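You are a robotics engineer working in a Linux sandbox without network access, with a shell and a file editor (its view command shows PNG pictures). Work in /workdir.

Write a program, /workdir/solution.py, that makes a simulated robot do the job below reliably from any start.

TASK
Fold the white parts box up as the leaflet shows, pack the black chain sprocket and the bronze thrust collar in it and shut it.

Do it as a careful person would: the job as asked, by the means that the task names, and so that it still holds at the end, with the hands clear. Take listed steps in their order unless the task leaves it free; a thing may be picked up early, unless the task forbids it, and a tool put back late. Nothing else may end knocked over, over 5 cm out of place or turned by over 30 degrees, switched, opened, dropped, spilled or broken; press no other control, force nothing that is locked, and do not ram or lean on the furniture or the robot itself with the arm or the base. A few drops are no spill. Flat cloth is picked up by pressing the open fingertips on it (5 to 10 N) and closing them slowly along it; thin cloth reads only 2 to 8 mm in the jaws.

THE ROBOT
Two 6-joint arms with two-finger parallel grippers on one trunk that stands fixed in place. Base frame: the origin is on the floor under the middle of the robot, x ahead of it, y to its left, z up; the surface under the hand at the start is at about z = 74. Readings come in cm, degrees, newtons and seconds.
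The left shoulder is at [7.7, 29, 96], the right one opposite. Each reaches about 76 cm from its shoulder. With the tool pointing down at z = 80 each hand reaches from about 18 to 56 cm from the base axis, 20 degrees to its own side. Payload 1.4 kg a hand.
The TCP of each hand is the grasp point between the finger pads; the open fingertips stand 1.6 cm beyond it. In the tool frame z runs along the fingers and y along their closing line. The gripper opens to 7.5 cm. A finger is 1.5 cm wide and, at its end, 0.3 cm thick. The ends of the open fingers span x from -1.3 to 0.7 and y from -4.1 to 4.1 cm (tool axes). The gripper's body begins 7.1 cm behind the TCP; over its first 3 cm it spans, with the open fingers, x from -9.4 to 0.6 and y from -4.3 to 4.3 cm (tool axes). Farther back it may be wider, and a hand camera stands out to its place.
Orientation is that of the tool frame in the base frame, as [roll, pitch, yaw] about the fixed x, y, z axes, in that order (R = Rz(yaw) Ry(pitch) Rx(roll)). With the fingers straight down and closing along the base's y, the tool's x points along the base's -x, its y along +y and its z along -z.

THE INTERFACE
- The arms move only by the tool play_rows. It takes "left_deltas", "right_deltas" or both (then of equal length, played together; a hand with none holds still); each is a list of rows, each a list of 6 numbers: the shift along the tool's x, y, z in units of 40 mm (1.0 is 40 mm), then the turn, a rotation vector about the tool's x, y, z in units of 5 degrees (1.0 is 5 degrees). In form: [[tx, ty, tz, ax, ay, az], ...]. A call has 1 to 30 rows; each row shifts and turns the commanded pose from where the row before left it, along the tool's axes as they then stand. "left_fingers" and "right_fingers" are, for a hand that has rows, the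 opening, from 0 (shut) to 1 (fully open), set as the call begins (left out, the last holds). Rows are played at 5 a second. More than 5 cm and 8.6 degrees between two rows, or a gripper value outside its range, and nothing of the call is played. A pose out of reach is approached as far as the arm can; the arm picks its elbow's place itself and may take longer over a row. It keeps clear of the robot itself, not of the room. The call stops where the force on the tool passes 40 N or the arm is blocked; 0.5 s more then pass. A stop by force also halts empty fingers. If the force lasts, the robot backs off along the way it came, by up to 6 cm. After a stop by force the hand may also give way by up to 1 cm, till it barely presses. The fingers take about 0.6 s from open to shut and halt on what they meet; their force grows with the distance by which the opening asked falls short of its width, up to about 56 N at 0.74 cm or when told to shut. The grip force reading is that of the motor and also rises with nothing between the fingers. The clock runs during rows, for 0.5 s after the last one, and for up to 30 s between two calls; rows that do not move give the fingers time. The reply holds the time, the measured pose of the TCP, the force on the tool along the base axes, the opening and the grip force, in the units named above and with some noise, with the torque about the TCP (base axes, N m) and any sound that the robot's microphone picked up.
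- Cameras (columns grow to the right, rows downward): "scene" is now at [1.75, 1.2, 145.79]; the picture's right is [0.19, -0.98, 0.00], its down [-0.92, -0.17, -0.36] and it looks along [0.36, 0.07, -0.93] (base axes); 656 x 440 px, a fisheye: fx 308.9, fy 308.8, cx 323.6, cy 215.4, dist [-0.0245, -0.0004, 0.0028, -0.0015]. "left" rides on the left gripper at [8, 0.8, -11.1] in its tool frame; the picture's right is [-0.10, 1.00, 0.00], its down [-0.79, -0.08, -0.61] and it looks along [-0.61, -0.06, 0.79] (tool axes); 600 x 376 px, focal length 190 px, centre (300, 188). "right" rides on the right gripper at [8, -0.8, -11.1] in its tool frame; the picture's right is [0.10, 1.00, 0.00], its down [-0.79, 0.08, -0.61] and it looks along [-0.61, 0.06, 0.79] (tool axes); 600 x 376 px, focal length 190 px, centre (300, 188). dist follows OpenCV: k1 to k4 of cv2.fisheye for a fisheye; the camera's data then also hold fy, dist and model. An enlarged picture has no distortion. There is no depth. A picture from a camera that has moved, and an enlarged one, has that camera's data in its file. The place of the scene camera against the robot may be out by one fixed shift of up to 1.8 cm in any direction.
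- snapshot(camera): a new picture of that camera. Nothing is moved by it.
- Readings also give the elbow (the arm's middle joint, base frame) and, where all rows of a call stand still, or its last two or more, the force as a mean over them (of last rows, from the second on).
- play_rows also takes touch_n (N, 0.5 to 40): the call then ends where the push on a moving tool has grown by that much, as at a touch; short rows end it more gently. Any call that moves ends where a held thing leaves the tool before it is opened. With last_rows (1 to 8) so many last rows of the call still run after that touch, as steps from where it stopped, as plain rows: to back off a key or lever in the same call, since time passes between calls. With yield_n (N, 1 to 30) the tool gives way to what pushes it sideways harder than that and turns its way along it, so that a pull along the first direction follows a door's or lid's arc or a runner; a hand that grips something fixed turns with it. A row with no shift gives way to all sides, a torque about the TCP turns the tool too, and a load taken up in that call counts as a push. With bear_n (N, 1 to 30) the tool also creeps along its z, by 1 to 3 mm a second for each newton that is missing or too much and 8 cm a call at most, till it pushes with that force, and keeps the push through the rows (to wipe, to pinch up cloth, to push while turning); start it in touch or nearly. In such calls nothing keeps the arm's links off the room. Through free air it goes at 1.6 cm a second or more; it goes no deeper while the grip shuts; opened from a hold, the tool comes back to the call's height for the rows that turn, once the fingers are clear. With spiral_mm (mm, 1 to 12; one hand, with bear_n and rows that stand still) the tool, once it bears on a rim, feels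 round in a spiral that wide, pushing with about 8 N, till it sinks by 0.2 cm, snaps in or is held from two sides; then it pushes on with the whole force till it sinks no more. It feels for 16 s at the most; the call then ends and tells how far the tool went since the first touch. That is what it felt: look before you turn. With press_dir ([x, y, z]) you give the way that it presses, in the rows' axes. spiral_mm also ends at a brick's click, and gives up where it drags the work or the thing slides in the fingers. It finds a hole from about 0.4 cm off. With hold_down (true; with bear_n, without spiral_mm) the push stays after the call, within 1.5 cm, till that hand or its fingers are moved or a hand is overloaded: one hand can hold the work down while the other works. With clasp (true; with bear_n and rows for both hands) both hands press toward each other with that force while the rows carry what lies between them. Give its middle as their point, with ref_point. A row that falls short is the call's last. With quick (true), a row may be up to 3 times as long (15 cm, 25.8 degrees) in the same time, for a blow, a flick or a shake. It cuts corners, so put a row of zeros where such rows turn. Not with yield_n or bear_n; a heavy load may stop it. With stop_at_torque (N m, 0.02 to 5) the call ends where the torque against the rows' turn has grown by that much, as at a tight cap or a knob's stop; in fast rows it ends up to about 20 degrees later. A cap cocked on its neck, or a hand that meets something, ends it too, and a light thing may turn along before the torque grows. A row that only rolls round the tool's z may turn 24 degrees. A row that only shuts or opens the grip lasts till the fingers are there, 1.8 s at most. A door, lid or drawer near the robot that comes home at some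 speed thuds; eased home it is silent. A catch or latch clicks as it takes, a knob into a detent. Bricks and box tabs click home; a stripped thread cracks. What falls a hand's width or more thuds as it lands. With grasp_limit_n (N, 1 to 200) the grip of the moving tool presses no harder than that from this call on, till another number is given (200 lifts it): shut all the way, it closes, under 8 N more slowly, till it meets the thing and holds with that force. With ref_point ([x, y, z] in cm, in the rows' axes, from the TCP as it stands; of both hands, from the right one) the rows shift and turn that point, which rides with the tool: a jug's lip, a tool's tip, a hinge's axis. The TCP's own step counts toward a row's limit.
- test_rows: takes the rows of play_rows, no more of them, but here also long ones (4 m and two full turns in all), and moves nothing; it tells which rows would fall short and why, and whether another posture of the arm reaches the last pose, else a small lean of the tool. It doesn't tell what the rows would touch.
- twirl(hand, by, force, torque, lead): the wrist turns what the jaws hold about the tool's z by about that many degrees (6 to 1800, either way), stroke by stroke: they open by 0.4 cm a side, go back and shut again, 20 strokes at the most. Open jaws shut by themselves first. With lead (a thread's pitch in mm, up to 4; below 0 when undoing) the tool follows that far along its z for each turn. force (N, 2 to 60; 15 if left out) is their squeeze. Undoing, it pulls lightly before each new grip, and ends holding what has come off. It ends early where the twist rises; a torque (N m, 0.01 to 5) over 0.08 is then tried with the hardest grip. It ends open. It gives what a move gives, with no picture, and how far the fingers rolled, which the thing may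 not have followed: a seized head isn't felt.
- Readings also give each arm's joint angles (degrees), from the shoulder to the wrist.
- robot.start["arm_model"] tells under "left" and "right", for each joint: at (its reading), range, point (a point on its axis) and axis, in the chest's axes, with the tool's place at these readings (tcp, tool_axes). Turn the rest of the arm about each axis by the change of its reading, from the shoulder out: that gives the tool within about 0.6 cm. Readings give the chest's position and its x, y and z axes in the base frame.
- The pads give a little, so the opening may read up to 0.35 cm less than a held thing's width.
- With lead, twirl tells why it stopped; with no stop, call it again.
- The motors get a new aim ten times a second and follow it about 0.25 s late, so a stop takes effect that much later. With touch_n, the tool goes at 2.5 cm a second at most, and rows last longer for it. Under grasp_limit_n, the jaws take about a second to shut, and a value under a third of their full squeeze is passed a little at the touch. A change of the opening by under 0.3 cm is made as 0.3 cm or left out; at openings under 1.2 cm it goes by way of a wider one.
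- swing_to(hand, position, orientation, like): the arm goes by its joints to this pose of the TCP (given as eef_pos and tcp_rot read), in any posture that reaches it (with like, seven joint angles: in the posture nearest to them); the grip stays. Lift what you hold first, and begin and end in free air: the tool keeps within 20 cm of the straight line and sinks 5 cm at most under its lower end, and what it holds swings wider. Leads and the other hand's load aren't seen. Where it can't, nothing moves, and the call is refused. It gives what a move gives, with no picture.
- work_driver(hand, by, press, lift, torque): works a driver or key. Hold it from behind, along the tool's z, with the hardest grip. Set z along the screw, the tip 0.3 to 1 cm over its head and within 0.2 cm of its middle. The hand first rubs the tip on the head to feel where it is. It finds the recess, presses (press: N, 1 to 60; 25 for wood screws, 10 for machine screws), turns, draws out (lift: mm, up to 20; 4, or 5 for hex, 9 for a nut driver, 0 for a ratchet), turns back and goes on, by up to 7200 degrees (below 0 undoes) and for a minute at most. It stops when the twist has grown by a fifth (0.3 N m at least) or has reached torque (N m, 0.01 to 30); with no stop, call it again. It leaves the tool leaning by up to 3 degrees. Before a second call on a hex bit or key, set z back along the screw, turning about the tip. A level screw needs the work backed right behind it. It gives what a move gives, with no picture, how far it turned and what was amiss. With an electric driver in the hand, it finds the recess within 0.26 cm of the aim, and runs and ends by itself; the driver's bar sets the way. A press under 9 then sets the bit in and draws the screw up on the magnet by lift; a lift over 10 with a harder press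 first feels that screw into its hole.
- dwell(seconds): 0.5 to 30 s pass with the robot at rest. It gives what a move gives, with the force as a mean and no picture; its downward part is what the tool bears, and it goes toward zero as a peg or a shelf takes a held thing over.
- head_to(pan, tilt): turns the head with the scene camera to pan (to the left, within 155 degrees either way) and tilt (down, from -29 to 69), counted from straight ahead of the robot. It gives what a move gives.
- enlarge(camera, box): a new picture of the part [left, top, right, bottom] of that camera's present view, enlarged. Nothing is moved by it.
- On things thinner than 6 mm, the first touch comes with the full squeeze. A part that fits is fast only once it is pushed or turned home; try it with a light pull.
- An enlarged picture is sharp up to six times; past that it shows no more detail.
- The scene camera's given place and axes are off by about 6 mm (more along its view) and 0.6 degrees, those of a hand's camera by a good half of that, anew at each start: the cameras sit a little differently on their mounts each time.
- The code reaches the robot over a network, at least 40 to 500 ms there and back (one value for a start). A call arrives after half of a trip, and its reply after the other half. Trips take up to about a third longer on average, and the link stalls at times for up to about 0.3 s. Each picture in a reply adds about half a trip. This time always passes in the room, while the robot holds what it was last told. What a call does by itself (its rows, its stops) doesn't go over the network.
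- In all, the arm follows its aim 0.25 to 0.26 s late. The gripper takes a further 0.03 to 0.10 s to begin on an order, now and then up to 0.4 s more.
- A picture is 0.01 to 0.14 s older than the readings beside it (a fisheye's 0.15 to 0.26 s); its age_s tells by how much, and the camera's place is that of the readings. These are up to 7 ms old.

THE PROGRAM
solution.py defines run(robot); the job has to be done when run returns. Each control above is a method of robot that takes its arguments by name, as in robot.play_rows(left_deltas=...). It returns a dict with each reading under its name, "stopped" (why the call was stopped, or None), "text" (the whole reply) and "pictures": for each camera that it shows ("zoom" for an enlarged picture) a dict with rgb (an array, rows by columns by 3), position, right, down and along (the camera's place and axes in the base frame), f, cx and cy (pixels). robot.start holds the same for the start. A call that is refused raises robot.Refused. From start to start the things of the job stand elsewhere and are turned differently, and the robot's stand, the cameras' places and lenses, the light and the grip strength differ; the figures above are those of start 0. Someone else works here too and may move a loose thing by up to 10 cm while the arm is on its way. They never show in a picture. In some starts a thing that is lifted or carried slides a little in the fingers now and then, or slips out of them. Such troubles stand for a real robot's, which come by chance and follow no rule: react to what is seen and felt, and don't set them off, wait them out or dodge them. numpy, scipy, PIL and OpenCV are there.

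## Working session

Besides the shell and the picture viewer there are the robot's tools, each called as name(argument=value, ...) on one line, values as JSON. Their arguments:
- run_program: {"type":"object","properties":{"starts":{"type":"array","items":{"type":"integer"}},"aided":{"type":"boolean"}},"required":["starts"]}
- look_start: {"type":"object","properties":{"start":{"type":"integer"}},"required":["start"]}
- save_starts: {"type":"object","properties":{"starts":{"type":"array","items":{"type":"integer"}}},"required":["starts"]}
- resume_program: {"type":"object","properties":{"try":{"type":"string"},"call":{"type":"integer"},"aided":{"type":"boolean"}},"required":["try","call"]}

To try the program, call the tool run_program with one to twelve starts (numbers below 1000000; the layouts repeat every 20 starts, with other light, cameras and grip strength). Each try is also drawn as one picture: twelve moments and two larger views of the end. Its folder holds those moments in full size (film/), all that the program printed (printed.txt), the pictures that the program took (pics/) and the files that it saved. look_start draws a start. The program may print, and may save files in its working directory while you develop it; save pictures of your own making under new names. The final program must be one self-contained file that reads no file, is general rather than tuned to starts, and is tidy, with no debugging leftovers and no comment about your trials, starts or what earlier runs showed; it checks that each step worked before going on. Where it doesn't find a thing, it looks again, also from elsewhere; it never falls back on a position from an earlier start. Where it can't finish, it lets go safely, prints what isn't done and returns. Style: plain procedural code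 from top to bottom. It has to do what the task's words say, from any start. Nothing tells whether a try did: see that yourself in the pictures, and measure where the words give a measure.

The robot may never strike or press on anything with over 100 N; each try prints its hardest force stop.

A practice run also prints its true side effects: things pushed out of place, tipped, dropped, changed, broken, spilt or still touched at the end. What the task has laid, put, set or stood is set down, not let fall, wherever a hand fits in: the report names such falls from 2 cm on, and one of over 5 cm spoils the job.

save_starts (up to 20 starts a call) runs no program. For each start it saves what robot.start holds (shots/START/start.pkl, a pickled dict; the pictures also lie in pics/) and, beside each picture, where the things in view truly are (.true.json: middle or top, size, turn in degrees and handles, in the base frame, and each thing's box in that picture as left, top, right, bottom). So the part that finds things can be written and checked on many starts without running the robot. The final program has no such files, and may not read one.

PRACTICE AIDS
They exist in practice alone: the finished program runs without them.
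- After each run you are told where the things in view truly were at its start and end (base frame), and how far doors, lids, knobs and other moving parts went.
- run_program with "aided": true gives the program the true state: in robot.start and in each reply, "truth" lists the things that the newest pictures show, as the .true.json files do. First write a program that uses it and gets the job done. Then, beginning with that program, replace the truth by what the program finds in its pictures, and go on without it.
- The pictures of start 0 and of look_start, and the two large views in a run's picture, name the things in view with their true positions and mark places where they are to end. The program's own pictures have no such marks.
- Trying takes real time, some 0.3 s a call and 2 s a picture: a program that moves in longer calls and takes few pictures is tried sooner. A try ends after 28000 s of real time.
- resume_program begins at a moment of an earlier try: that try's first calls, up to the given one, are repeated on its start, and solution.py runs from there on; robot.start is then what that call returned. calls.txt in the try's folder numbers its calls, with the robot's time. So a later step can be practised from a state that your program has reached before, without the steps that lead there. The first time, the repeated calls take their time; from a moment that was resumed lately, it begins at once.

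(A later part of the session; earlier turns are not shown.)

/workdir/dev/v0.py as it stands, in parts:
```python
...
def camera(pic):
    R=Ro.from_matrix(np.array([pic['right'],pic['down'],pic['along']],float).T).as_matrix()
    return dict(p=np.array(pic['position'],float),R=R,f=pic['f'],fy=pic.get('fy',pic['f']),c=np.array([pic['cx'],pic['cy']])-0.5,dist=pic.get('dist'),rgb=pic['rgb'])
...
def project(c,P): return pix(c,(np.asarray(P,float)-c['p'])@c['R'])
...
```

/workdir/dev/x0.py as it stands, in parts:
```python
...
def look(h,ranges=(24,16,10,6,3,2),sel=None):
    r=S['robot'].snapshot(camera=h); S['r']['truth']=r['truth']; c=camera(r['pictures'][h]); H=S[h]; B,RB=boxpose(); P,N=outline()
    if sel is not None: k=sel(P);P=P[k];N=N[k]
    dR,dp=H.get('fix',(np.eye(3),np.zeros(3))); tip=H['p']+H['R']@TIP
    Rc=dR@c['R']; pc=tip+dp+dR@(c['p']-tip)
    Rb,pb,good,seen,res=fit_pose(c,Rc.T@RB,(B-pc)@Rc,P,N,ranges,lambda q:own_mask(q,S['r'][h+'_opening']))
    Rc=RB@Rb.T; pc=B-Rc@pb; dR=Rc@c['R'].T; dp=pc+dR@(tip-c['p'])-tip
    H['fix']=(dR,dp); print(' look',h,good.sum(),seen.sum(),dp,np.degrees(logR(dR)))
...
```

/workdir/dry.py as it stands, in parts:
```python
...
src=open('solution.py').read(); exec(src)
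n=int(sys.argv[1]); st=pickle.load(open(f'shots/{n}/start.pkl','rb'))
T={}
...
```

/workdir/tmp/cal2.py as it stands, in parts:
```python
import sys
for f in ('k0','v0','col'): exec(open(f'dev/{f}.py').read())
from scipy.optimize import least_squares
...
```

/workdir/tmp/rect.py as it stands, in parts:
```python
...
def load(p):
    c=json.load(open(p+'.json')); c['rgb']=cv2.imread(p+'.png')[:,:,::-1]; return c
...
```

View /workdir/tmp/a.png

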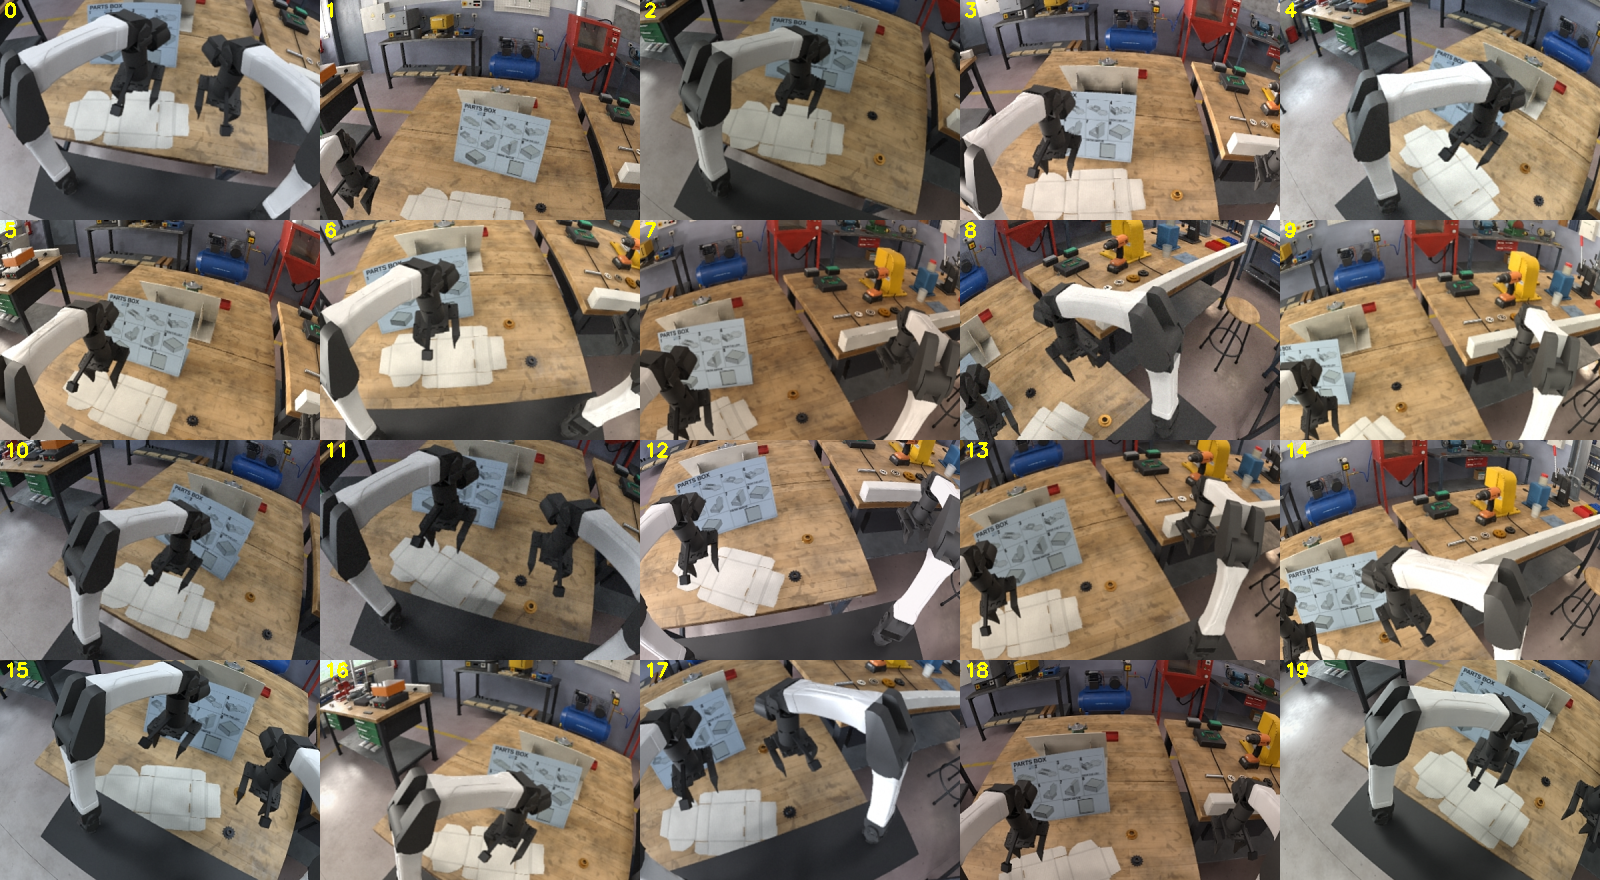

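```bash
cd /workdir && cat > tmp/lay.py <<'EOF'
import sys,json
for f in ('k0','v0'): exec(open(f'dev/{f}.py').read())
ims=[]
for n in range(20):
    st=pickle.load(open(f'shots/{n}/start.pkl','rb')); c=camera(st['pictures']['scene'])
    X,Y=np.meshgrid(np.arange(90,0,-0.5),np.arange(70,-60,-0.5),indexing='ij'); q=project(c,np.stack([X,Y,X*0+74],-1)).astype(np.float32)
    im=cv2.remap(c['rgb'],q[...,0],q[...,1],cv2.INTER_LINEAR)[...,::-1].copy()
    for x in range(10,90,10): cv2.line(im,(0,(90-x)*2),(260,(90-x)*2),(0,0,255) if x in(20,50) else (90,90,90),1) if x in (20,50) else cv2.line(im,(0,(90-x)*2),(6,(90-x)*2),(0,255,255),1)
    for y in range(-50,70,10): cv2.line(im,((70-y)*2,170),((70-y)*2,180 if y else 0),(0,255,255),1)
    im=cv2.resize(im,None,fx=1.25,fy=1.25); cv2.putText(im,str(n),(4,16),0,.6,(0,255,255),2); ims.append(im)
cv2.imwrite('tmp/a.png',np.vstack([np.hstack(ims[i:i+5]) for i in range(0,20,5)]))
EOF
python3 tmp/lay.py
```

```text
(no output)
```

View /workdir/tmp/a.png

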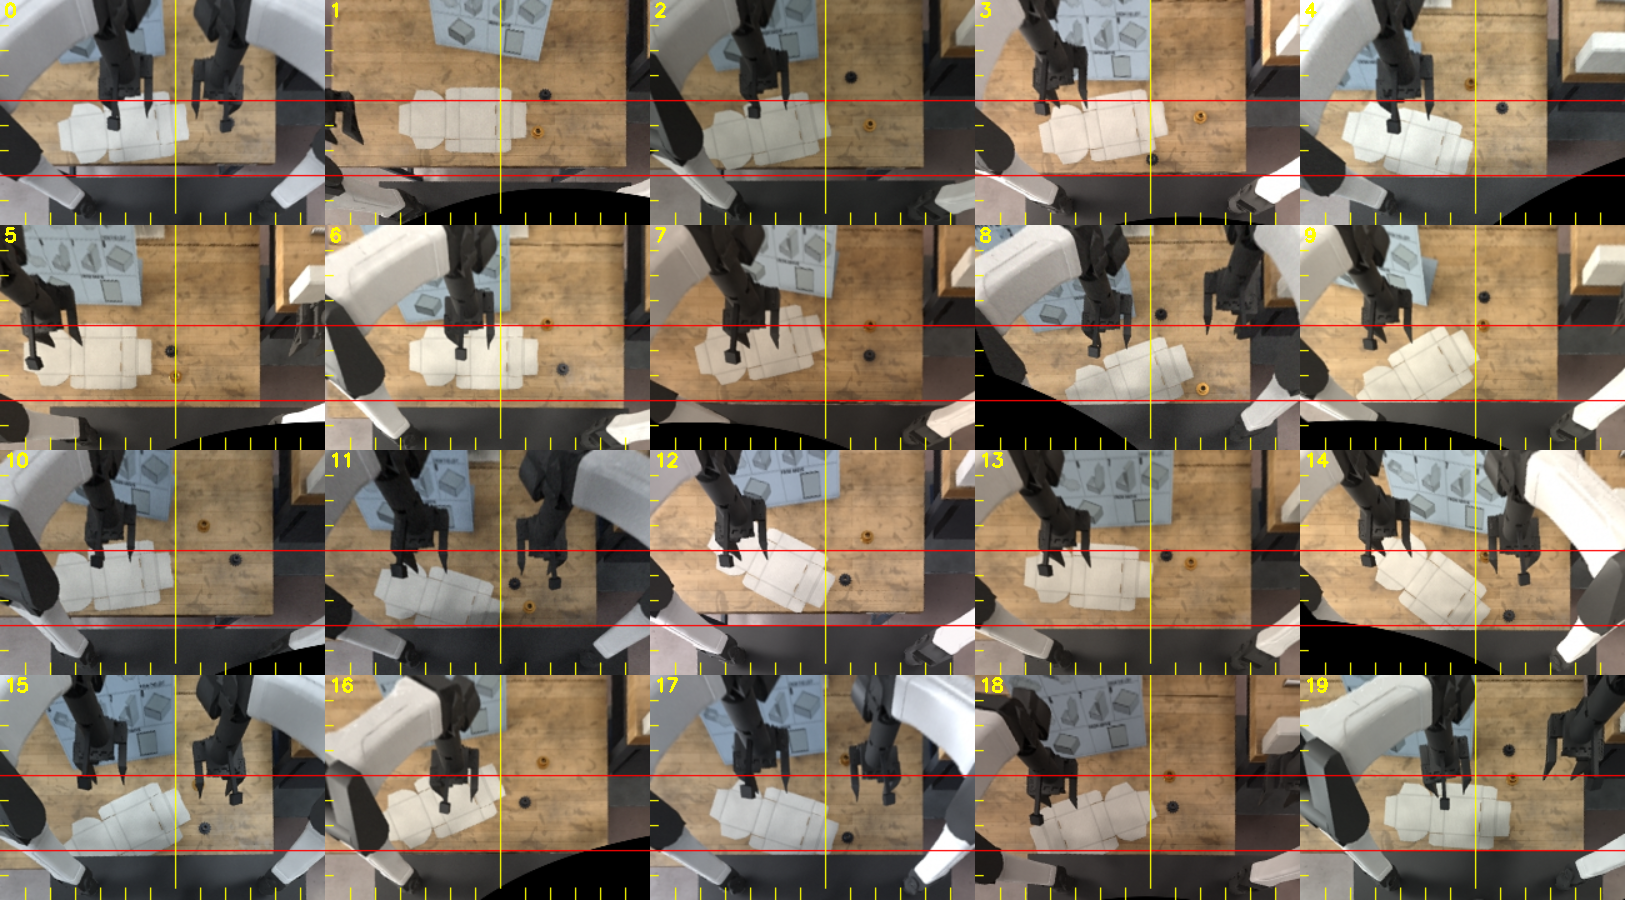

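```bash
cd /workdir; ls; wc -l dev/*; cat b.sh
```

```text
b.sh
dev
dry.py
mont.py
pics
runs
shots
solution.py
start0
tmp
   21 dev/col.py
   34 dev/k0.py
   82 dev/k1.py
   54 dev/v0.py
   46 dev/x0.py
  237 total
#!/bin/bash
cd /workdir; cat dev/k0.py dev/k1.py dev/col.py dev/v0.py dev/x0.py - > solution.py
```

```bash
cd /workdir; cat dev/k0.py dev/k1.py dev/col.py
```

```text
import numpy as np, pickle, time
from scipy.spatial.transform import Rotation as Ro
np.set_printoptions(precision=2, suppress=True, linewidth=200)
JI=[0,1,3,4,5,6]
def rv(v): return Ro.from_rotvec(v).as_matrix()
def logR(R): return Ro.from_matrix(R).as_rotvec()
def mkarm(start,h):
    m=start['arm_model'][h]; ch=np.array(start['chest position'])
    return dict(q0=np.radians(np.array(m['at'])[JI]),rng=np.radians(np.array(m['range'])[JI]),
      pt=np.array(m['point'])[JI]+ch,ax=np.array([a/np.linalg.norm(a) for a in np.array(m['axis'])[JI]]),
      p=np.array(m['tcp'])+ch,R=Ro.from_matrix(np.array(m['tool_axes']).T).as_matrix())
def fk(A,q):
    R=np.eye(3);t=np.zeros(3);ax=[];pt=[]
    for i in range(6):
        ax.append(R@A['ax'][i]);pt.append(R@A['pt'][i]+t)
        Q=rv(A['ax'][i]*(q[i]-A['q0'][i])); t=t+R@(A['pt'][i]-Q@A['pt'][i]); R=R@Q
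    p=R@A['p']+t; ax=np.array(ax);pt=np.array(pt)
    return p,R@A['R'],np.vstack([np.cross(ax,p-pt).T,ax.T])
def ik(A,p,R,q):
    q=q.copy()
    for _ in range(50):
        p1,R1,J=fk(A,q); e=np.r_[p-p1,logR(R@R1.T)*20]; J=J.copy();J[3:]*=20
        if np.abs(e).max()<1e-4: break
        d=np.linalg.solve(J.T@J+0.05*np.eye(6),J.T@e); d*=min(1,0.4/np.abs(d).max())
        q=np.clip(q+d,A['rng'][:,0],A['rng'][:,1])
    return q,np.linalg.norm(e)
def pose(r,h): return np.array(r[h+'_eef_pos']), Ro.from_euler('xyz',r[h+'_tcp_rot'],degrees=True).as_matrix()
def qof(r,h): return np.radians(np.array(r[h+'_joint angles'])[JI])
def eul(R): return Ro.from_matrix(R).as_euler('xyz',degrees=True).tolist()
def rows(p0,R0,P):
    out=[]
    for p,R in P:
        out.append(np.r_[R0.T@(p-p0)/4,np.degrees(logR(R0.T@R))/5].tolist()); p0,R0=p,R
    return out
LAG_UP=np.radians([0.52,1.3,0.7,1.4,0.9,0.9]); LAG_DN=np.radians([0.58,1.65,0.85,1.55,0.95,0.95])
DOWN=np.diag([-1.,1,-1])
S={}; HANDS=('left','right'); LOG=[]
def init(robot):
    S['robot']=robot; S['r']=robot.start
    for h in HANDS:
        S[h]=dict(A=mkarm(robot.start,h),cmd=None)
    take(robot.start)
def take(r):
    if 'left_eef_pos' not in r: return r
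    S['r']=r
    for h in HANDS:
        H=S[h]; H['p'],H['R']=pose(r,h); H['q']=ik(H['A'],H['p'],H['R'],qof(r,h))[0]
    if r.get('stopped'):
        for h in HANDS:
            H=S[h]; H['cmd']=(H['p'],H['R']); H['qc']=H['q'].copy(); H['qd']=H['q'].copy(); H['off']=np.zeros(6)
    for l in r['text'].split('\n'):
        if not l.startswith(('left_','right_','chest','head','time_s','left joints','right joints','stops so far')): print('  >>',l)
    if 'out of reach' in r['text']: raise RuntimeError('short')
    return r
def swing(h,p,R,like=None):
    kw={} if like is None else dict(like=np.insert(np.degrees(like),2,0).tolist())
    take(S['robot'].swing_to(hand=h,position=list(map(float,p)),orientation=eul(R),**kw))
    H=S[h]; H['cmd']=(np.array(p,float),R); H['qc']=ik(H['A'],H['cmd'][0],R,H['q'])[0]; H['qd']=H['q'].copy(); H['off']=H['qc']-H['q']
def interp(a,b,t): return a[0]+(b[0]-a[0])*t, a[1]@rv(logR(a[1].T@b[1])*t)
def plan(h,way,v,w=6.0):
    H=S[h]; cur=fk(H['A'],H['qd'])[:2]; q=H['qd']; Q=[]
    for nx in way:
        nx=(np.array(nx[0],float),nx[1])
        n=int(np.ceil(max(np.linalg.norm(nx[0]-cur[0])/(v*0.2),np.degrees(np.linalg.norm(logR(cur[1].T@nx[1])))/w,1e-6)))
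        for k in range(n):
            q,e=ik(H['A'],*interp(cur,nx,(k+1)/n),q)
            if e>0.3: print('IK short',h,round(e,2),np.degrees(q))
            Q.append(q)
        cur=nx
    return Q
KJ=np.array([70,80,80,10,10,10.])
def play(Qs,fingers=None,still=1,force=None,**kw):
    fingers=fingers or {}; force=force or {}
    n=max([len(v) for v in Qs.values()]+[1]); R={}
    for h in set(Qs)|set(fingers)|set(force):
        H=S[h]; Q=list(Qs.get(h,[])); Q+=[Q[-1] if Q else H['qd']]*(n+still-len(Q)); R[h]=[]
        F0=H.get('F',np.zeros(3)); F1=H['F']=np.array(force.get(h,F0),float)
        for k,q in enumerate(Q):
            p_,R_,J=fk(H['A'],q); F=F0+(F1-F0)*min(1,(k+1)/n); bias=J.T@np.r_[F,np.cross(R_@H.get('at',TIP),F)]/100/KJ
            d=q-H['qd']; H['qd']=q
            H['off']=np.clip(H['off']+12*d,np.minimum(-LAG_DN,H['off']*(d==0)),np.maximum(LAG_UP,H['off']*(d==0)))
            H['qc']=np.clip(q+H['off']+bias,H['A']['rng'][:,0],H['A']['rng'][:,1])
            R[h].append(fk(H['A'],H['qc'])[:2])
    # subdivide rows that are too long
    out={h:[] for h in R}
    for k in range(n+still):
        m=1
        for h in R:
            a=S[h]['cmd'];b=R[h][k]
            m=max(m,int(np.ceil(max(np.linalg.norm(b[0]-a[0])/4.9,np.degrees(np.linalg.norm(logR(a[1].T@b[1])))/8.5))))
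        for h in R:
            a=S[h]['cmd'];b=R[h][k]; out[h]+=rows(*a,[interp(a,b,(j+1)/m) for j in range(m)]); S[h]['cmd']=b
    N=len(next(iter(out.values())))
    for i in range(0,N,30):
        a={h+'_deltas':out[h][i:i+30] for h in out}
        if i==0: a.update({h+'_fingers':float(f) for h,f in fingers.items()})
        r=take(S['robot'].play_rows(**a,**kw))
    return r
def move(h,way,v=10,fingers=None,w=6.0,still=1,F=None,n=1,**kw):
    Q=plan(h,way,v,w); Q+=[Q[-1]]*(n-len(Q))
    return play({h:Q},None if fingers is None else {h:fingers},still,None if F is None else {h:S['box'][1]@np.array(F,float)},**kw)
def err(h):
    H=S[h]; p,R,_=fk(H['A'],H['qd']); return H['p']-p, np.degrees(logR(H['R']@R.T))
def settle(h,tol=0.12,n=3):
    H=S[h]
    for _ in range(n):
        e=H['qd']-H['q']
        if np.linalg.norm(err(h)[0])<tol: break
        now=H['qc']-H['q']
        edge=np.where(e>0,np.maximum(now,0.8*LAG_UP),np.minimum(now,-0.8*LAG_DN))
        H['off']=np.where(np.abs(e)>np.radians(0.08),edge,H['off'])
        play({h:[H['qd']]},still=1)
def tr(name,r=None):
    for t in (r or S['r']).get('truth',[]):
        if t['name']==name: return t
def savelog(): pickle.dump((S['robot'].start['arm_model'],S['robot'].start['chest position'],LOG),open('log.pkl','wb'))
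def joints(A,q):
    R=np.eye(3);t=np.zeros(3);ax=[];pt=[]
    for i in range(6):
        ax.append(R@A['ax'][i]);pt.append(R@A['pt'][i]+t)
        Q=rv(A['ax'][i]*(q[i]-A['q0'][i])); t=t+R@(A['pt'][i]-Q@A['pt'][i]); R=R@Q
    return np.array(pt),np.array(ax),R@A['p']+t,R@A['R']
def tool_balls(op=0):
    B=[]
    for s in (1,-1):
        y=op/2
        B+=[(0.05,s*(y+.12),1.2,0.45),(0.1,s*(y+.3),-1,0.5),(-2,s*(y+.3),-1,0.5),(-0.2,s*(y+.6),-3.5,0.8),(-4.2,s*(y+.6),-3.5,0.8),(-0.5,s*(y+1.2),-6,1.2),(-4.5,s*(y+1.2),-6,1.2),(-8.4,s*(y+1.2),-6.4,1.2)]
        B+=[(x,s*3.4,-8.6,1.5) for x in (-8.2,-5.7,-3.2,-0.7)]
    B+=[(-8.2,0,-8.6,1.5),(-0.7,0,-8.6,1.5),(-4.4,0,-11,3),(-4.4,0,-14,3),(-4.4,0,-17,3),(8.7,0,-12,1.8),(1.5,0,-12.3,.6),(4.5,0,-12.3,.6)]
    return np.array(B,float)
def balls(A,q,op=0):
    pt,ax,p,R=joints(A,q); T=tool_balls(op); out=[np.c_[T[:,:3]@R.T+p,T[:,3]]]
    out_=np.cross(ax[3],np.cross(pt[4]-pt[3],ax[3]))
    e=[(pt[4],3.3),(pt[4]+(pt[4]-pt[5])@ax[4]*ax[4]*0.6,3.0),(pt[3],3.6),((pt[3]+pt[4])/2,3.0)]
    e+=[(pt[2]+(pt[3]-pt[2])*t,3.4) for t in (0,.2,.4,.6,.8)]
    out.append(np.array([np.r_[c,r] for c,r in e])); return np.vstack(out)
def gap(a,b): return (np.linalg.norm(a[:,None,:3]-b[None,:,:3],axis=2)-a[:,None,3]-b[None,:,3]).min()
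```

```bash
cd /workdir; cat dev/v0.py dev/x0.py; cat dry.py
```

```text
import cv2
from scipy.ndimage import map_coordinates
def camera(pic):
    R=Ro.from_matrix(np.array([pic['right'],pic['down'],pic['along']],float).T).as_matrix()
    return dict(p=np.array(pic['position'],float),R=R,f=pic['f'],fy=pic.get('fy',pic['f']),c=np.array([pic['cx'],pic['cy']])-0.5,dist=pic.get('dist'),rgb=pic['rgb'])
def pix(c,X):
    x,y,z=np.moveaxis(X,-1,0)
    if c['dist'] is not None:
        r=np.maximum(np.hypot(x,y),1e-9); t=np.arctan2(r,z); k=c['dist']
        s=t*(1+k[0]*t**2+k[1]*t**4+k[2]*t**6+k[3]*t**8)/r
    else: s=1/np.maximum(z,0.5)
    return np.stack([c['f']*x*s,c['fy']*y*s],-1)+c['c']
def project(c,P): return pix(c,(np.asarray(P,float)-c['p'])@c['R'])
def sample(img,q): return map_coordinates(img,[q[...,1],q[...,0]],order=1,mode='nearest')
HALF=[(0,32.2),(5.56,32.2),(6.74,27.58),(7.3,27.58),(7.3,26.86),(11.9,25.05),(11.9,19.0),(10.57,16.43),(9.23,14.77),(8.14,14.04),(7.25,13.84),None,
      (8,13.35),(11.98,13.35),(12.98,11.33),(12.98,7.4),None,(13.17,7.3),(13.17,-7.3),None,(12.98,-7.4),(12.98,-11.33),(11.98,-13.35),(8,-13.35),None,(7.42,-13.4),(7.1,-19.2),(5.9,-19.2),None,(5.8,-19.5),(2.5,-19.5),None,(2.4,-19.2),(0,-19.2)]
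def outline(step=0.5):
    P=[];N=[]
    for a,b in zip(HALF,HALF[1:]):
        if a is None or b is None: continue
        a=np.array(a,float);b=np.array(b,float);L=np.linalg.norm(b-a)
        if L<1: continue
        n=max(1,int(L/step)); d=(b-a)/L
        for t in (np.arange(n)+0.8)/(n+0.6):
            for s in (1,-1):
                p=a+(b-a)*t;P.append([s*p[0],p[1],0.3]);N.append([-s*d[1],d[0],0])
    return np.array(P),np.array(N)
def own_mask(q,opening=0):
    x,y=q[...,0]-300,q[...,1]
    return (y>150)&(np.abs(x)<np.interp(y,[150,200,240,275,376],[12,38,70,125,135])+opening*9)
def fit_pose(c,Rb,pb,P,N,ranges,hidden=None,prior=(1.5,0.08)):
    """Rb,pb: the model in the camera's axes."""
    g=cv2.GaussianBlur(c['rgb'][:,:,2].astype(np.float32),(0,0),0.6); Hh,Ww=g.shape; R0,p0=Rb,pb
    for rg in ranges:
        X=P@Rb.T+pb; q=pix(c,X); t=pix(c,X+np.cross(N,[0,0,1])@Rb.T*0.05)-q; n=np.c_[t[:,1],-t[:,0]]; n/=np.linalg.norm(n,axis=1)[:,None]+1e-9
        n*=np.sign(((pix(c,X+N@Rb.T*0.05)-q)*n).sum(1))[:,None]
        w=max(2,int(rg/2)); s=np.arange(-2*rg-w,2*rg+w+1)*0.5
        pr=np.log(sample(g,q[:,None]+n[:,None]*s[None,:,None])+8)
        ker=np.r_[np.ones(w),0,-np.ones(w)]/w
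        d=np.lib.stride_tricks.sliding_window_view(np.exp(pr),2*w+1,axis=1)@ker; ss=s[w:-w]
        j=np.clip((d*(1-0.3*(ss/rg)**2)).argmax(1),1,len(ss)-2); i=np.arange(len(j))
        a,b,e=d[i,j-1],d[i,j],d[i,j+1]; off=ss[j]+0.5*np.clip(0.5*(a-e)/np.minimum(a-2*b+e,-1e-6),-1,1)
        seen=(X[:,2]>2)&(q[:,0]>3)&(q[:,0]<Ww-4)&(q[:,1]>3)&(q[:,1]<Hh-4)
        if hidden is not None: seen&=~hidden(q)
        ok=seen&(b>10); tgt=q+n*off[:,None]
        for it in range(5):
            X=P@Rb.T+pb; q=pix(c,X); r=((tgt-q)*n).sum(1)
            G=np.stack([((pix(c,X+0.01*e_)-q)*n).sum(1)/0.01 for e_ in np.eye(3)],1)
            J=np.c_[G,np.cross(X-pb,G)]; sc=max(0.4,rg*0.5*0.7**it); wt=ok/(1+(r/sc)**2)**2/sc**2
            Pm=np.diag([prior[0]**-2]*3+[prior[1]**-2]*3)*10
            dx=np.linalg.solve((J.T*wt)@J+Pm,(J.T*wt)@r+Pm@np.r_[p0-pb,logR(R0@Rb.T)])
            pb=pb+dx[:3];Rb=rv(dx[3:])@Rb
    good=ok&(np.abs(r)<0.8)
    return Rb,pb,good,seen,r
TIP=np.array([0.6,0,1.6])
def rz(d): return rv([0,0,np.radians(d)])
def boxpose():
    b=tr('white parts box'); s=tr('white parts box front wall') or tr('white parts box back wall')
    if b is None: return S['box']
    S['box']=(np.array([b['centre'][0],b['centre'][1],74.0]),rz(b['yaw'])); return S['box']
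def angles():
    d={t['name'][16:]:t['now'] for t in S['r'].get('truth',[]) if 'now' in t}
    b=tr('white parts box')
    return ' '.join(f"{''.join(w[0] for w in k.split()) if k not in('lid','lid flap') else k}={v:.0f}" for k,v in sorted(d.items()) if abs(v)>0.7)+(f" B{b['centre'][:2]},{b['yaw']:.0f},{b['tilt']}" if b else '')
def orient(head,tilt=0,lean=0):
    """camera side toward `head` (deg, box frame); top leans by tilt toward the camera side and by lean toward head+90."""
    return rz(head+180)@rv([np.radians(lean),0,0])@rv([0,-np.radians(tilt),0])@DOWN
def look(h,ranges=(24,16,10,6,3,2),sel=None):
    r=S['robot'].snapshot(camera=h); S['r']['truth']=r['truth']; c=camera(r['pictures'][h]); H=S[h]; B,RB=boxpose(); P,N=outline()
    if sel is not None: k=sel(P);P=P[k];N=N[k]
    dR,dp=H.get('fix',(np.eye(3),np.zeros(3))); tip=H['p']+H['R']@TIP
    Rc=dR@c['R']; pc=tip+dp+dR@(c['p']-tip)
    Rb,pb,good,seen,res=fit_pose(c,Rc.T@RB,(B-pc)@Rc,P,N,ranges,lambda q:own_mask(q,S['r'][h+'_opening']))
    Rc=RB@Rb.T; pc=B-Rc@pb; dR=Rc@c['R'].T; dp=pc+dR@(tip-c['p'])-tip
    H['fix']=(dR,dp); print(' look',h,good.sum(),seen.sum(),dp,np.degrees(logR(dR)))
def want(h,p,R,tip=TIP):
    B,RB=S['box']; dR,dp=S[h].get('fix',(np.eye(3),np.zeros(3)))
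    Rw=RB@R; pw=B+RB@np.array(p,float)+Rw@(TIP-tip); Rr=dR.T@Rw
    return pw-dp-Rr@TIP,Rr
def where(h,tip=TIP):
    B,RB=S['box']; H=S[h]; dR,dp=H.get('fix',(np.eye(3),np.zeros(3)))
    return RB.T@(H['p']+H['R']@TIP+dp+dR@H['R']@(tip-TIP)-B)
def go(h,pts,R,v=8,tip=TIP,tag=None,**kw):
    if np.ndim(pts)==1: pts=[pts]
    S[h]['at']=tip
    r=move(h,[want(h,p,R[i] if isinstance(R,list) else R,tip) for i,p in enumerate(pts)],v,**kw)
    if tag is not None: print(tag,h[0],np.array(pts[-1],float),'at',where(h,tip),'F',r[h+'_force'],'op',r[h+'_opening'],r[h+'_gripper_force'],'off',np.degrees(S[h]['qc']-S[h]['q']).round(1),angles())
    return r
def shot(box=None,cen=(0,0,3),size=110):
    if 'scene' not in S: S['scene']=camera(S['robot'].snapshot(camera='scene')['pictures']['scene'])
    B,RB=S['box']; q=project(S['scene'],B+RB@np.array(cen,float))
    r=S['robot'].enlarge(camera='scene',box=[int(q[0]-size/2),int(q[1]-size/2),int(q[0]+size/2),int(q[1]+size/2)]); return r
def begin(robot):
    init(robot)
    for h,y in (('left',35),('right',-35)): swing(h,[30,y,97],DOWN)
    take(robot.head_to(pan=10,tilt=62)); r=robot.snapshot(camera='scene'); S['scene']=camera(r['pictures']['scene']); S['r']['truth']=r['truth']; boxpose()
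def ori(head,du=0,dv=0):
    z=-np.array([np.tan(np.radians(du)),np.tan(np.radians(dv)),1]); z/=np.linalg.norm(z)
    x=np.array([np.cos(np.radians(head)),np.sin(np.radians(head)),0]); x=x-x[2]*z*0; x[2]=-(x[:2]@z[:2])/z[2]; x/=np.linalg.norm(x)
    return np.c_[x,np.cross(z,x),z]
import sys,json,pickle
src=open('solution.py').read(); exec(src)
n=int(sys.argv[1]); st=pickle.load(open(f'shots/{n}/start.pkl','rb'))
T={}
for c in ['scene','left','right']:
    for t in json.load(open(f'shots/{n}/pics/000_{c}.true.json'))['things']: T[t['name']]=t
def body_gap(b):
    d=np.c_[b[:,0]-16.2,b[:,2]-86.0]; bar=np.linalg.norm(np.maximum(d,0),axis=1)+np.minimum(d.max(1),0)-b[:,3]
    return min(bar.min(),(np.hypot(b[:,0],b[:,1])-8-b[:,3]).min())
class Mock:
    Refused=RuntimeError
    def __init__(s):
        s.start=dict(st,truth=list(T.values())); s.A={h:mkarm(st,h) for h in HANDS}; s.q={h:qof(st,h) for h in HANDS}; s.c={}; s.op={h:7.5 for h in HANDS}; s.n=0
    def rep(s,**k):
        r=dict(text='',stopped=None,truth=list(T.values()),pictures=dict(st['pictures'],zoom=st['pictures']['scene']),time_s=0)
        for h in HANDS:
            q=S[h].get('qd',s.q[h]) if k.get('play') else s.q[h]; p,R,_=fk(s.A[h],q)
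            r.update({h+'_eef_pos':p,h+'_tcp_rot':eul(R),h+'_joint angles':np.insert(np.degrees(q),2,0),h+'_force':[0,0,0],h+'_opening':s.op[h],h+'_gripper_force':0})
        return r
    def swing_to(s,hand,position,orientation,like=None):
        s.c[hand]=(np.array(position),Ro.from_euler('xyz',orientation,degrees=True).as_matrix()); s.q[hand]=ik(s.A[hand],*s.c[hand],s.q[hand] if like is None else np.radians(like)[JI])[0]; return s.rep()
    def play_rows(s,**k):
        w=[99,99,99]
        for h in HANDS:
            if h+'_fingers' in k: s.op[h]=7.5*k[h+'_fingers']
        for i in range(len(k.get('left_deltas') or k.get('right_deltas'))):
            for h in HANDS:
                if h+'_deltas' in k:
                    d=np.array(k[h+'_deltas'][i]); p,R=s.c[h]; s.c[h]=(p+R@d[:3]*4,R@rv(np.radians(d[3:]*5))); s.q[h]=ik(s.A[h],*s.c[h],s.q[h])[0]
            B={h:balls(s.A[h],s.q[h],s.op[h]) for h in HANDS}
            w=np.minimum(w,[gap(B['left'],B['right']),min(body_gap(B[h]) for h in HANDS),min(np.degrees(np.minimum(s.q[h]-s.A[h]['rng'][:,0],s.A[h]['rng'][:,1]-s.q[h]).min()) for h in HANDS)])
        if w[0]<5.0 or w[1]<1 or w[2]<2:
            import traceback; ln=[f.lineno-src[:src.rindex('def run(')].count('\n') for f in traceback.extract_stack() if f.name=='run']
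            real_print('TIGHT line',ln,'arms/body/joint',w,{h:np.degrees(s.q[h]).round() for h in HANDS if h+'_deltas' in k})
        return s.rep(play=1)
    def __getattr__(s,n): return lambda **k: s.rep(play=1)
real_print=print
def print(*a,**k):
    if a and a[0]=='IK short': real_print(*a)
def look(*a,**k): pass
def shot(*a,**k): pass
run(Mock()); real_print('dry ok')
```

```bash
cd /workdir; ls start0/pics pics | head -40; ls runs; ls runs/023*/ runs/023*/pics | head -60; cat shots/0/pics/000_scene.true.json | head -c 3500
```

```text
pics:

start0/pics:
000_left.json
000_left.png
000_right.json
000_right.png
000_scene.json
000_scene.png
002_start1
003_start1
004_start1
005_start1
006_start1
007_start19
008_start19
009_start6
010_start6
011_start6
012_start6
013_start6
014_start6
015_start6
016_start6
017_start6
018_start6
019_start6
020_start6
021_start6
022_start6
023_start0
024_start1
024_start6
runs/023_start0/:
calls.txt
film
film.png
pics
printed.txt
solution.py

runs/023_start0/pics:
000_left.json
000_left.png
000_right.json
000_right.png
000_scene.json
000_scene.png
004_scene.json
004_scene.png
006_left.json
006_left.png
009_left.json
009_left.png
021_zoom.json
021_zoom.png
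026_zoom.json
026_zoom.png
038_zoom.json
038_zoom.png
046_zoom.json
046_zoom.png
054_zoom.json
054_zoom.png
{"time_s": 0.0, "things": [{"name": "white parts box", "centre": [39.0, 14.9, 74.1], "size": [15.3, 15.3, 0.3], "yaw": 6.0, "tilt": 0, "foot_top_z": [74.0, 74.3], "box": [268, 149, 332, 203]}, {"name": "black chain sprocket", "centre": [40.5, -20.7, 74.8], "size": [5.4, 5.4, 1.6], "yaw": -58.0, "tilt": 0, "foot_top_z": [74.0, 75.6], "box": [433, 184, 441, 201]}, {"name": "white parts box inside", "top": [39.0, 15.1, 74.3], "size": [12.6, 11.6], "yaw": 6.0}, {"name": "bronze thrust collar", "centre": [61.5, -8.5, 74.8], "size": [5.2, 5.2, 1.6], "yaw": -108.0, "tilt": 0, "foot_top_z": [74.0, 75.6]}, {"name": "white parts box left side", "centre": [28.7, 13.7, 74.1], "moves": "turns", "axis": [-0.11, 0.99, 0.0], "pivot": [31.4, 14.0, 74.1], "now": -0.0, "shut_open": [90.0, 0.0], "box": [266, 199, 326, 224]}, {"name": "white parts box inner wall", "centre": [40.9, -1.6, 74.1], "handles": [[41.1, -3.5, 74.1]], "moves": "turns", "axis": [-0.99, -0.11, 0.0], "pivot": [40.6, 1.1, 74.1], "now": -0.0, "shut_open": [90.0, 0.0], "box": [351, 154, 374, 204]}, {"name": "white parts box left front ear", "centre": [29.8, 3.5, 74.1], "handles": [[31.2, 1.4, 74.1]], "moves": "turns", "axis": [-0.99, -0.11, 0.0], "pivot": [29.4, 6.5, 74.1], "now": -0.0, "shut_open": [90.0, 0.0], "box": [325, 204, 350, 224]}, {"name": "white parts box wall top", "centre": [40.5, 1.5, 74.1], "moves": "turns", "axis": [-0.99, -0.11, 0.0], "pivot": [40.5, 1.8, 74.1], "now": -0.0, "shut_open": [90.0, 0.0], "box": [349, 154, 354, 204]}, {"name": "white parts box left back ear", "centre": [27.6, 23.9, 74.1], "handles": [[28.4, 26.3, 74.1]], "moves": "turns", "axis": [0.99, 0.11, 0.0], "pivot": [27.8, 21.0,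 74.1], "now": 0.0, "shut_open": [90.0, 0.0], "box": [244, 199, 269, 219]}, {"name": "white parts box front wall", "centre": [40.2, 4.5, 74.1], "moves": "turns", "axis": [-0.99, -0.11, 0.0], "pivot": [39.9, 7.3, 74.1], "now": -0.0, "shut_open": [90.0, 0.0], "box": [328, 152, 352, 206]}, {"name": "white parts box back wall", "centre": [37.9, 25.3, 74.1], "moves": "turns", "axis": [0.99, 0.11, 0.0], "pivot": [38.2, 22.5, 74.1], "now": -0.0, "shut_open": [90.0, 0.0], "box": [248, 148, 274, 199]}, {"name": "white parts box right side", "centre": [49.4, 16.0, 74.1], "moves": "turns", "axis": [0.11, -0.99, 0.0], "pivot": [46.6, 15.7, 74.1], "now": -0.0, "shut_open": [90.0, 0.0], "box": [278, 135, 332, 152]}, {"name": "white parts box right front ear", "centre": [50.5, 5.8, 74.1], "handles": [[50.3, 3.6, 74.1]], "moves": "turns", "axis": [-0.99, -0.11, 0.0], "pivot": [50.3, 8.8, 74.1], "now": -0.0, "shut_open": [90.0, 0.0], "box": [330, 137, 352, 153]}, {"name": "white parts box left lid wing", "centre": [27.5, 34.4, 74.1], "handles": [[25.6, 35.5, 74.1]], "moves": "turns", "axis": [-0.11, 0.99, 0.0], "pivot": [29.6, 34.3, 74.1], "now": 0.0, "shut_open": [90.0, 0.0], "box": [201, 194, 246, 213]}, {"name": "white parts box right back ear", "centre": [48.2, 26.2, 74.1], "handles": [[47.6, 28.4, 74.1]], "moves": "turns", "axis": [0.99, 0.11, 0.0], "pivot": [48.6, 23.3, 74.1], "now": 0.0, "shut_open": [90.0, 0.0]}, {"name": "white parts box lid", "centre": [36.8, 35.1, 74.1], "moves": "turns", "axis": [0.99, 0.11, 0.0], "pivot": [37.6, 28.0, 74.1], "now": 0.0, "shut_open": [90.0, 0.0], "box": [199, 147, 257, 197]}]}
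```

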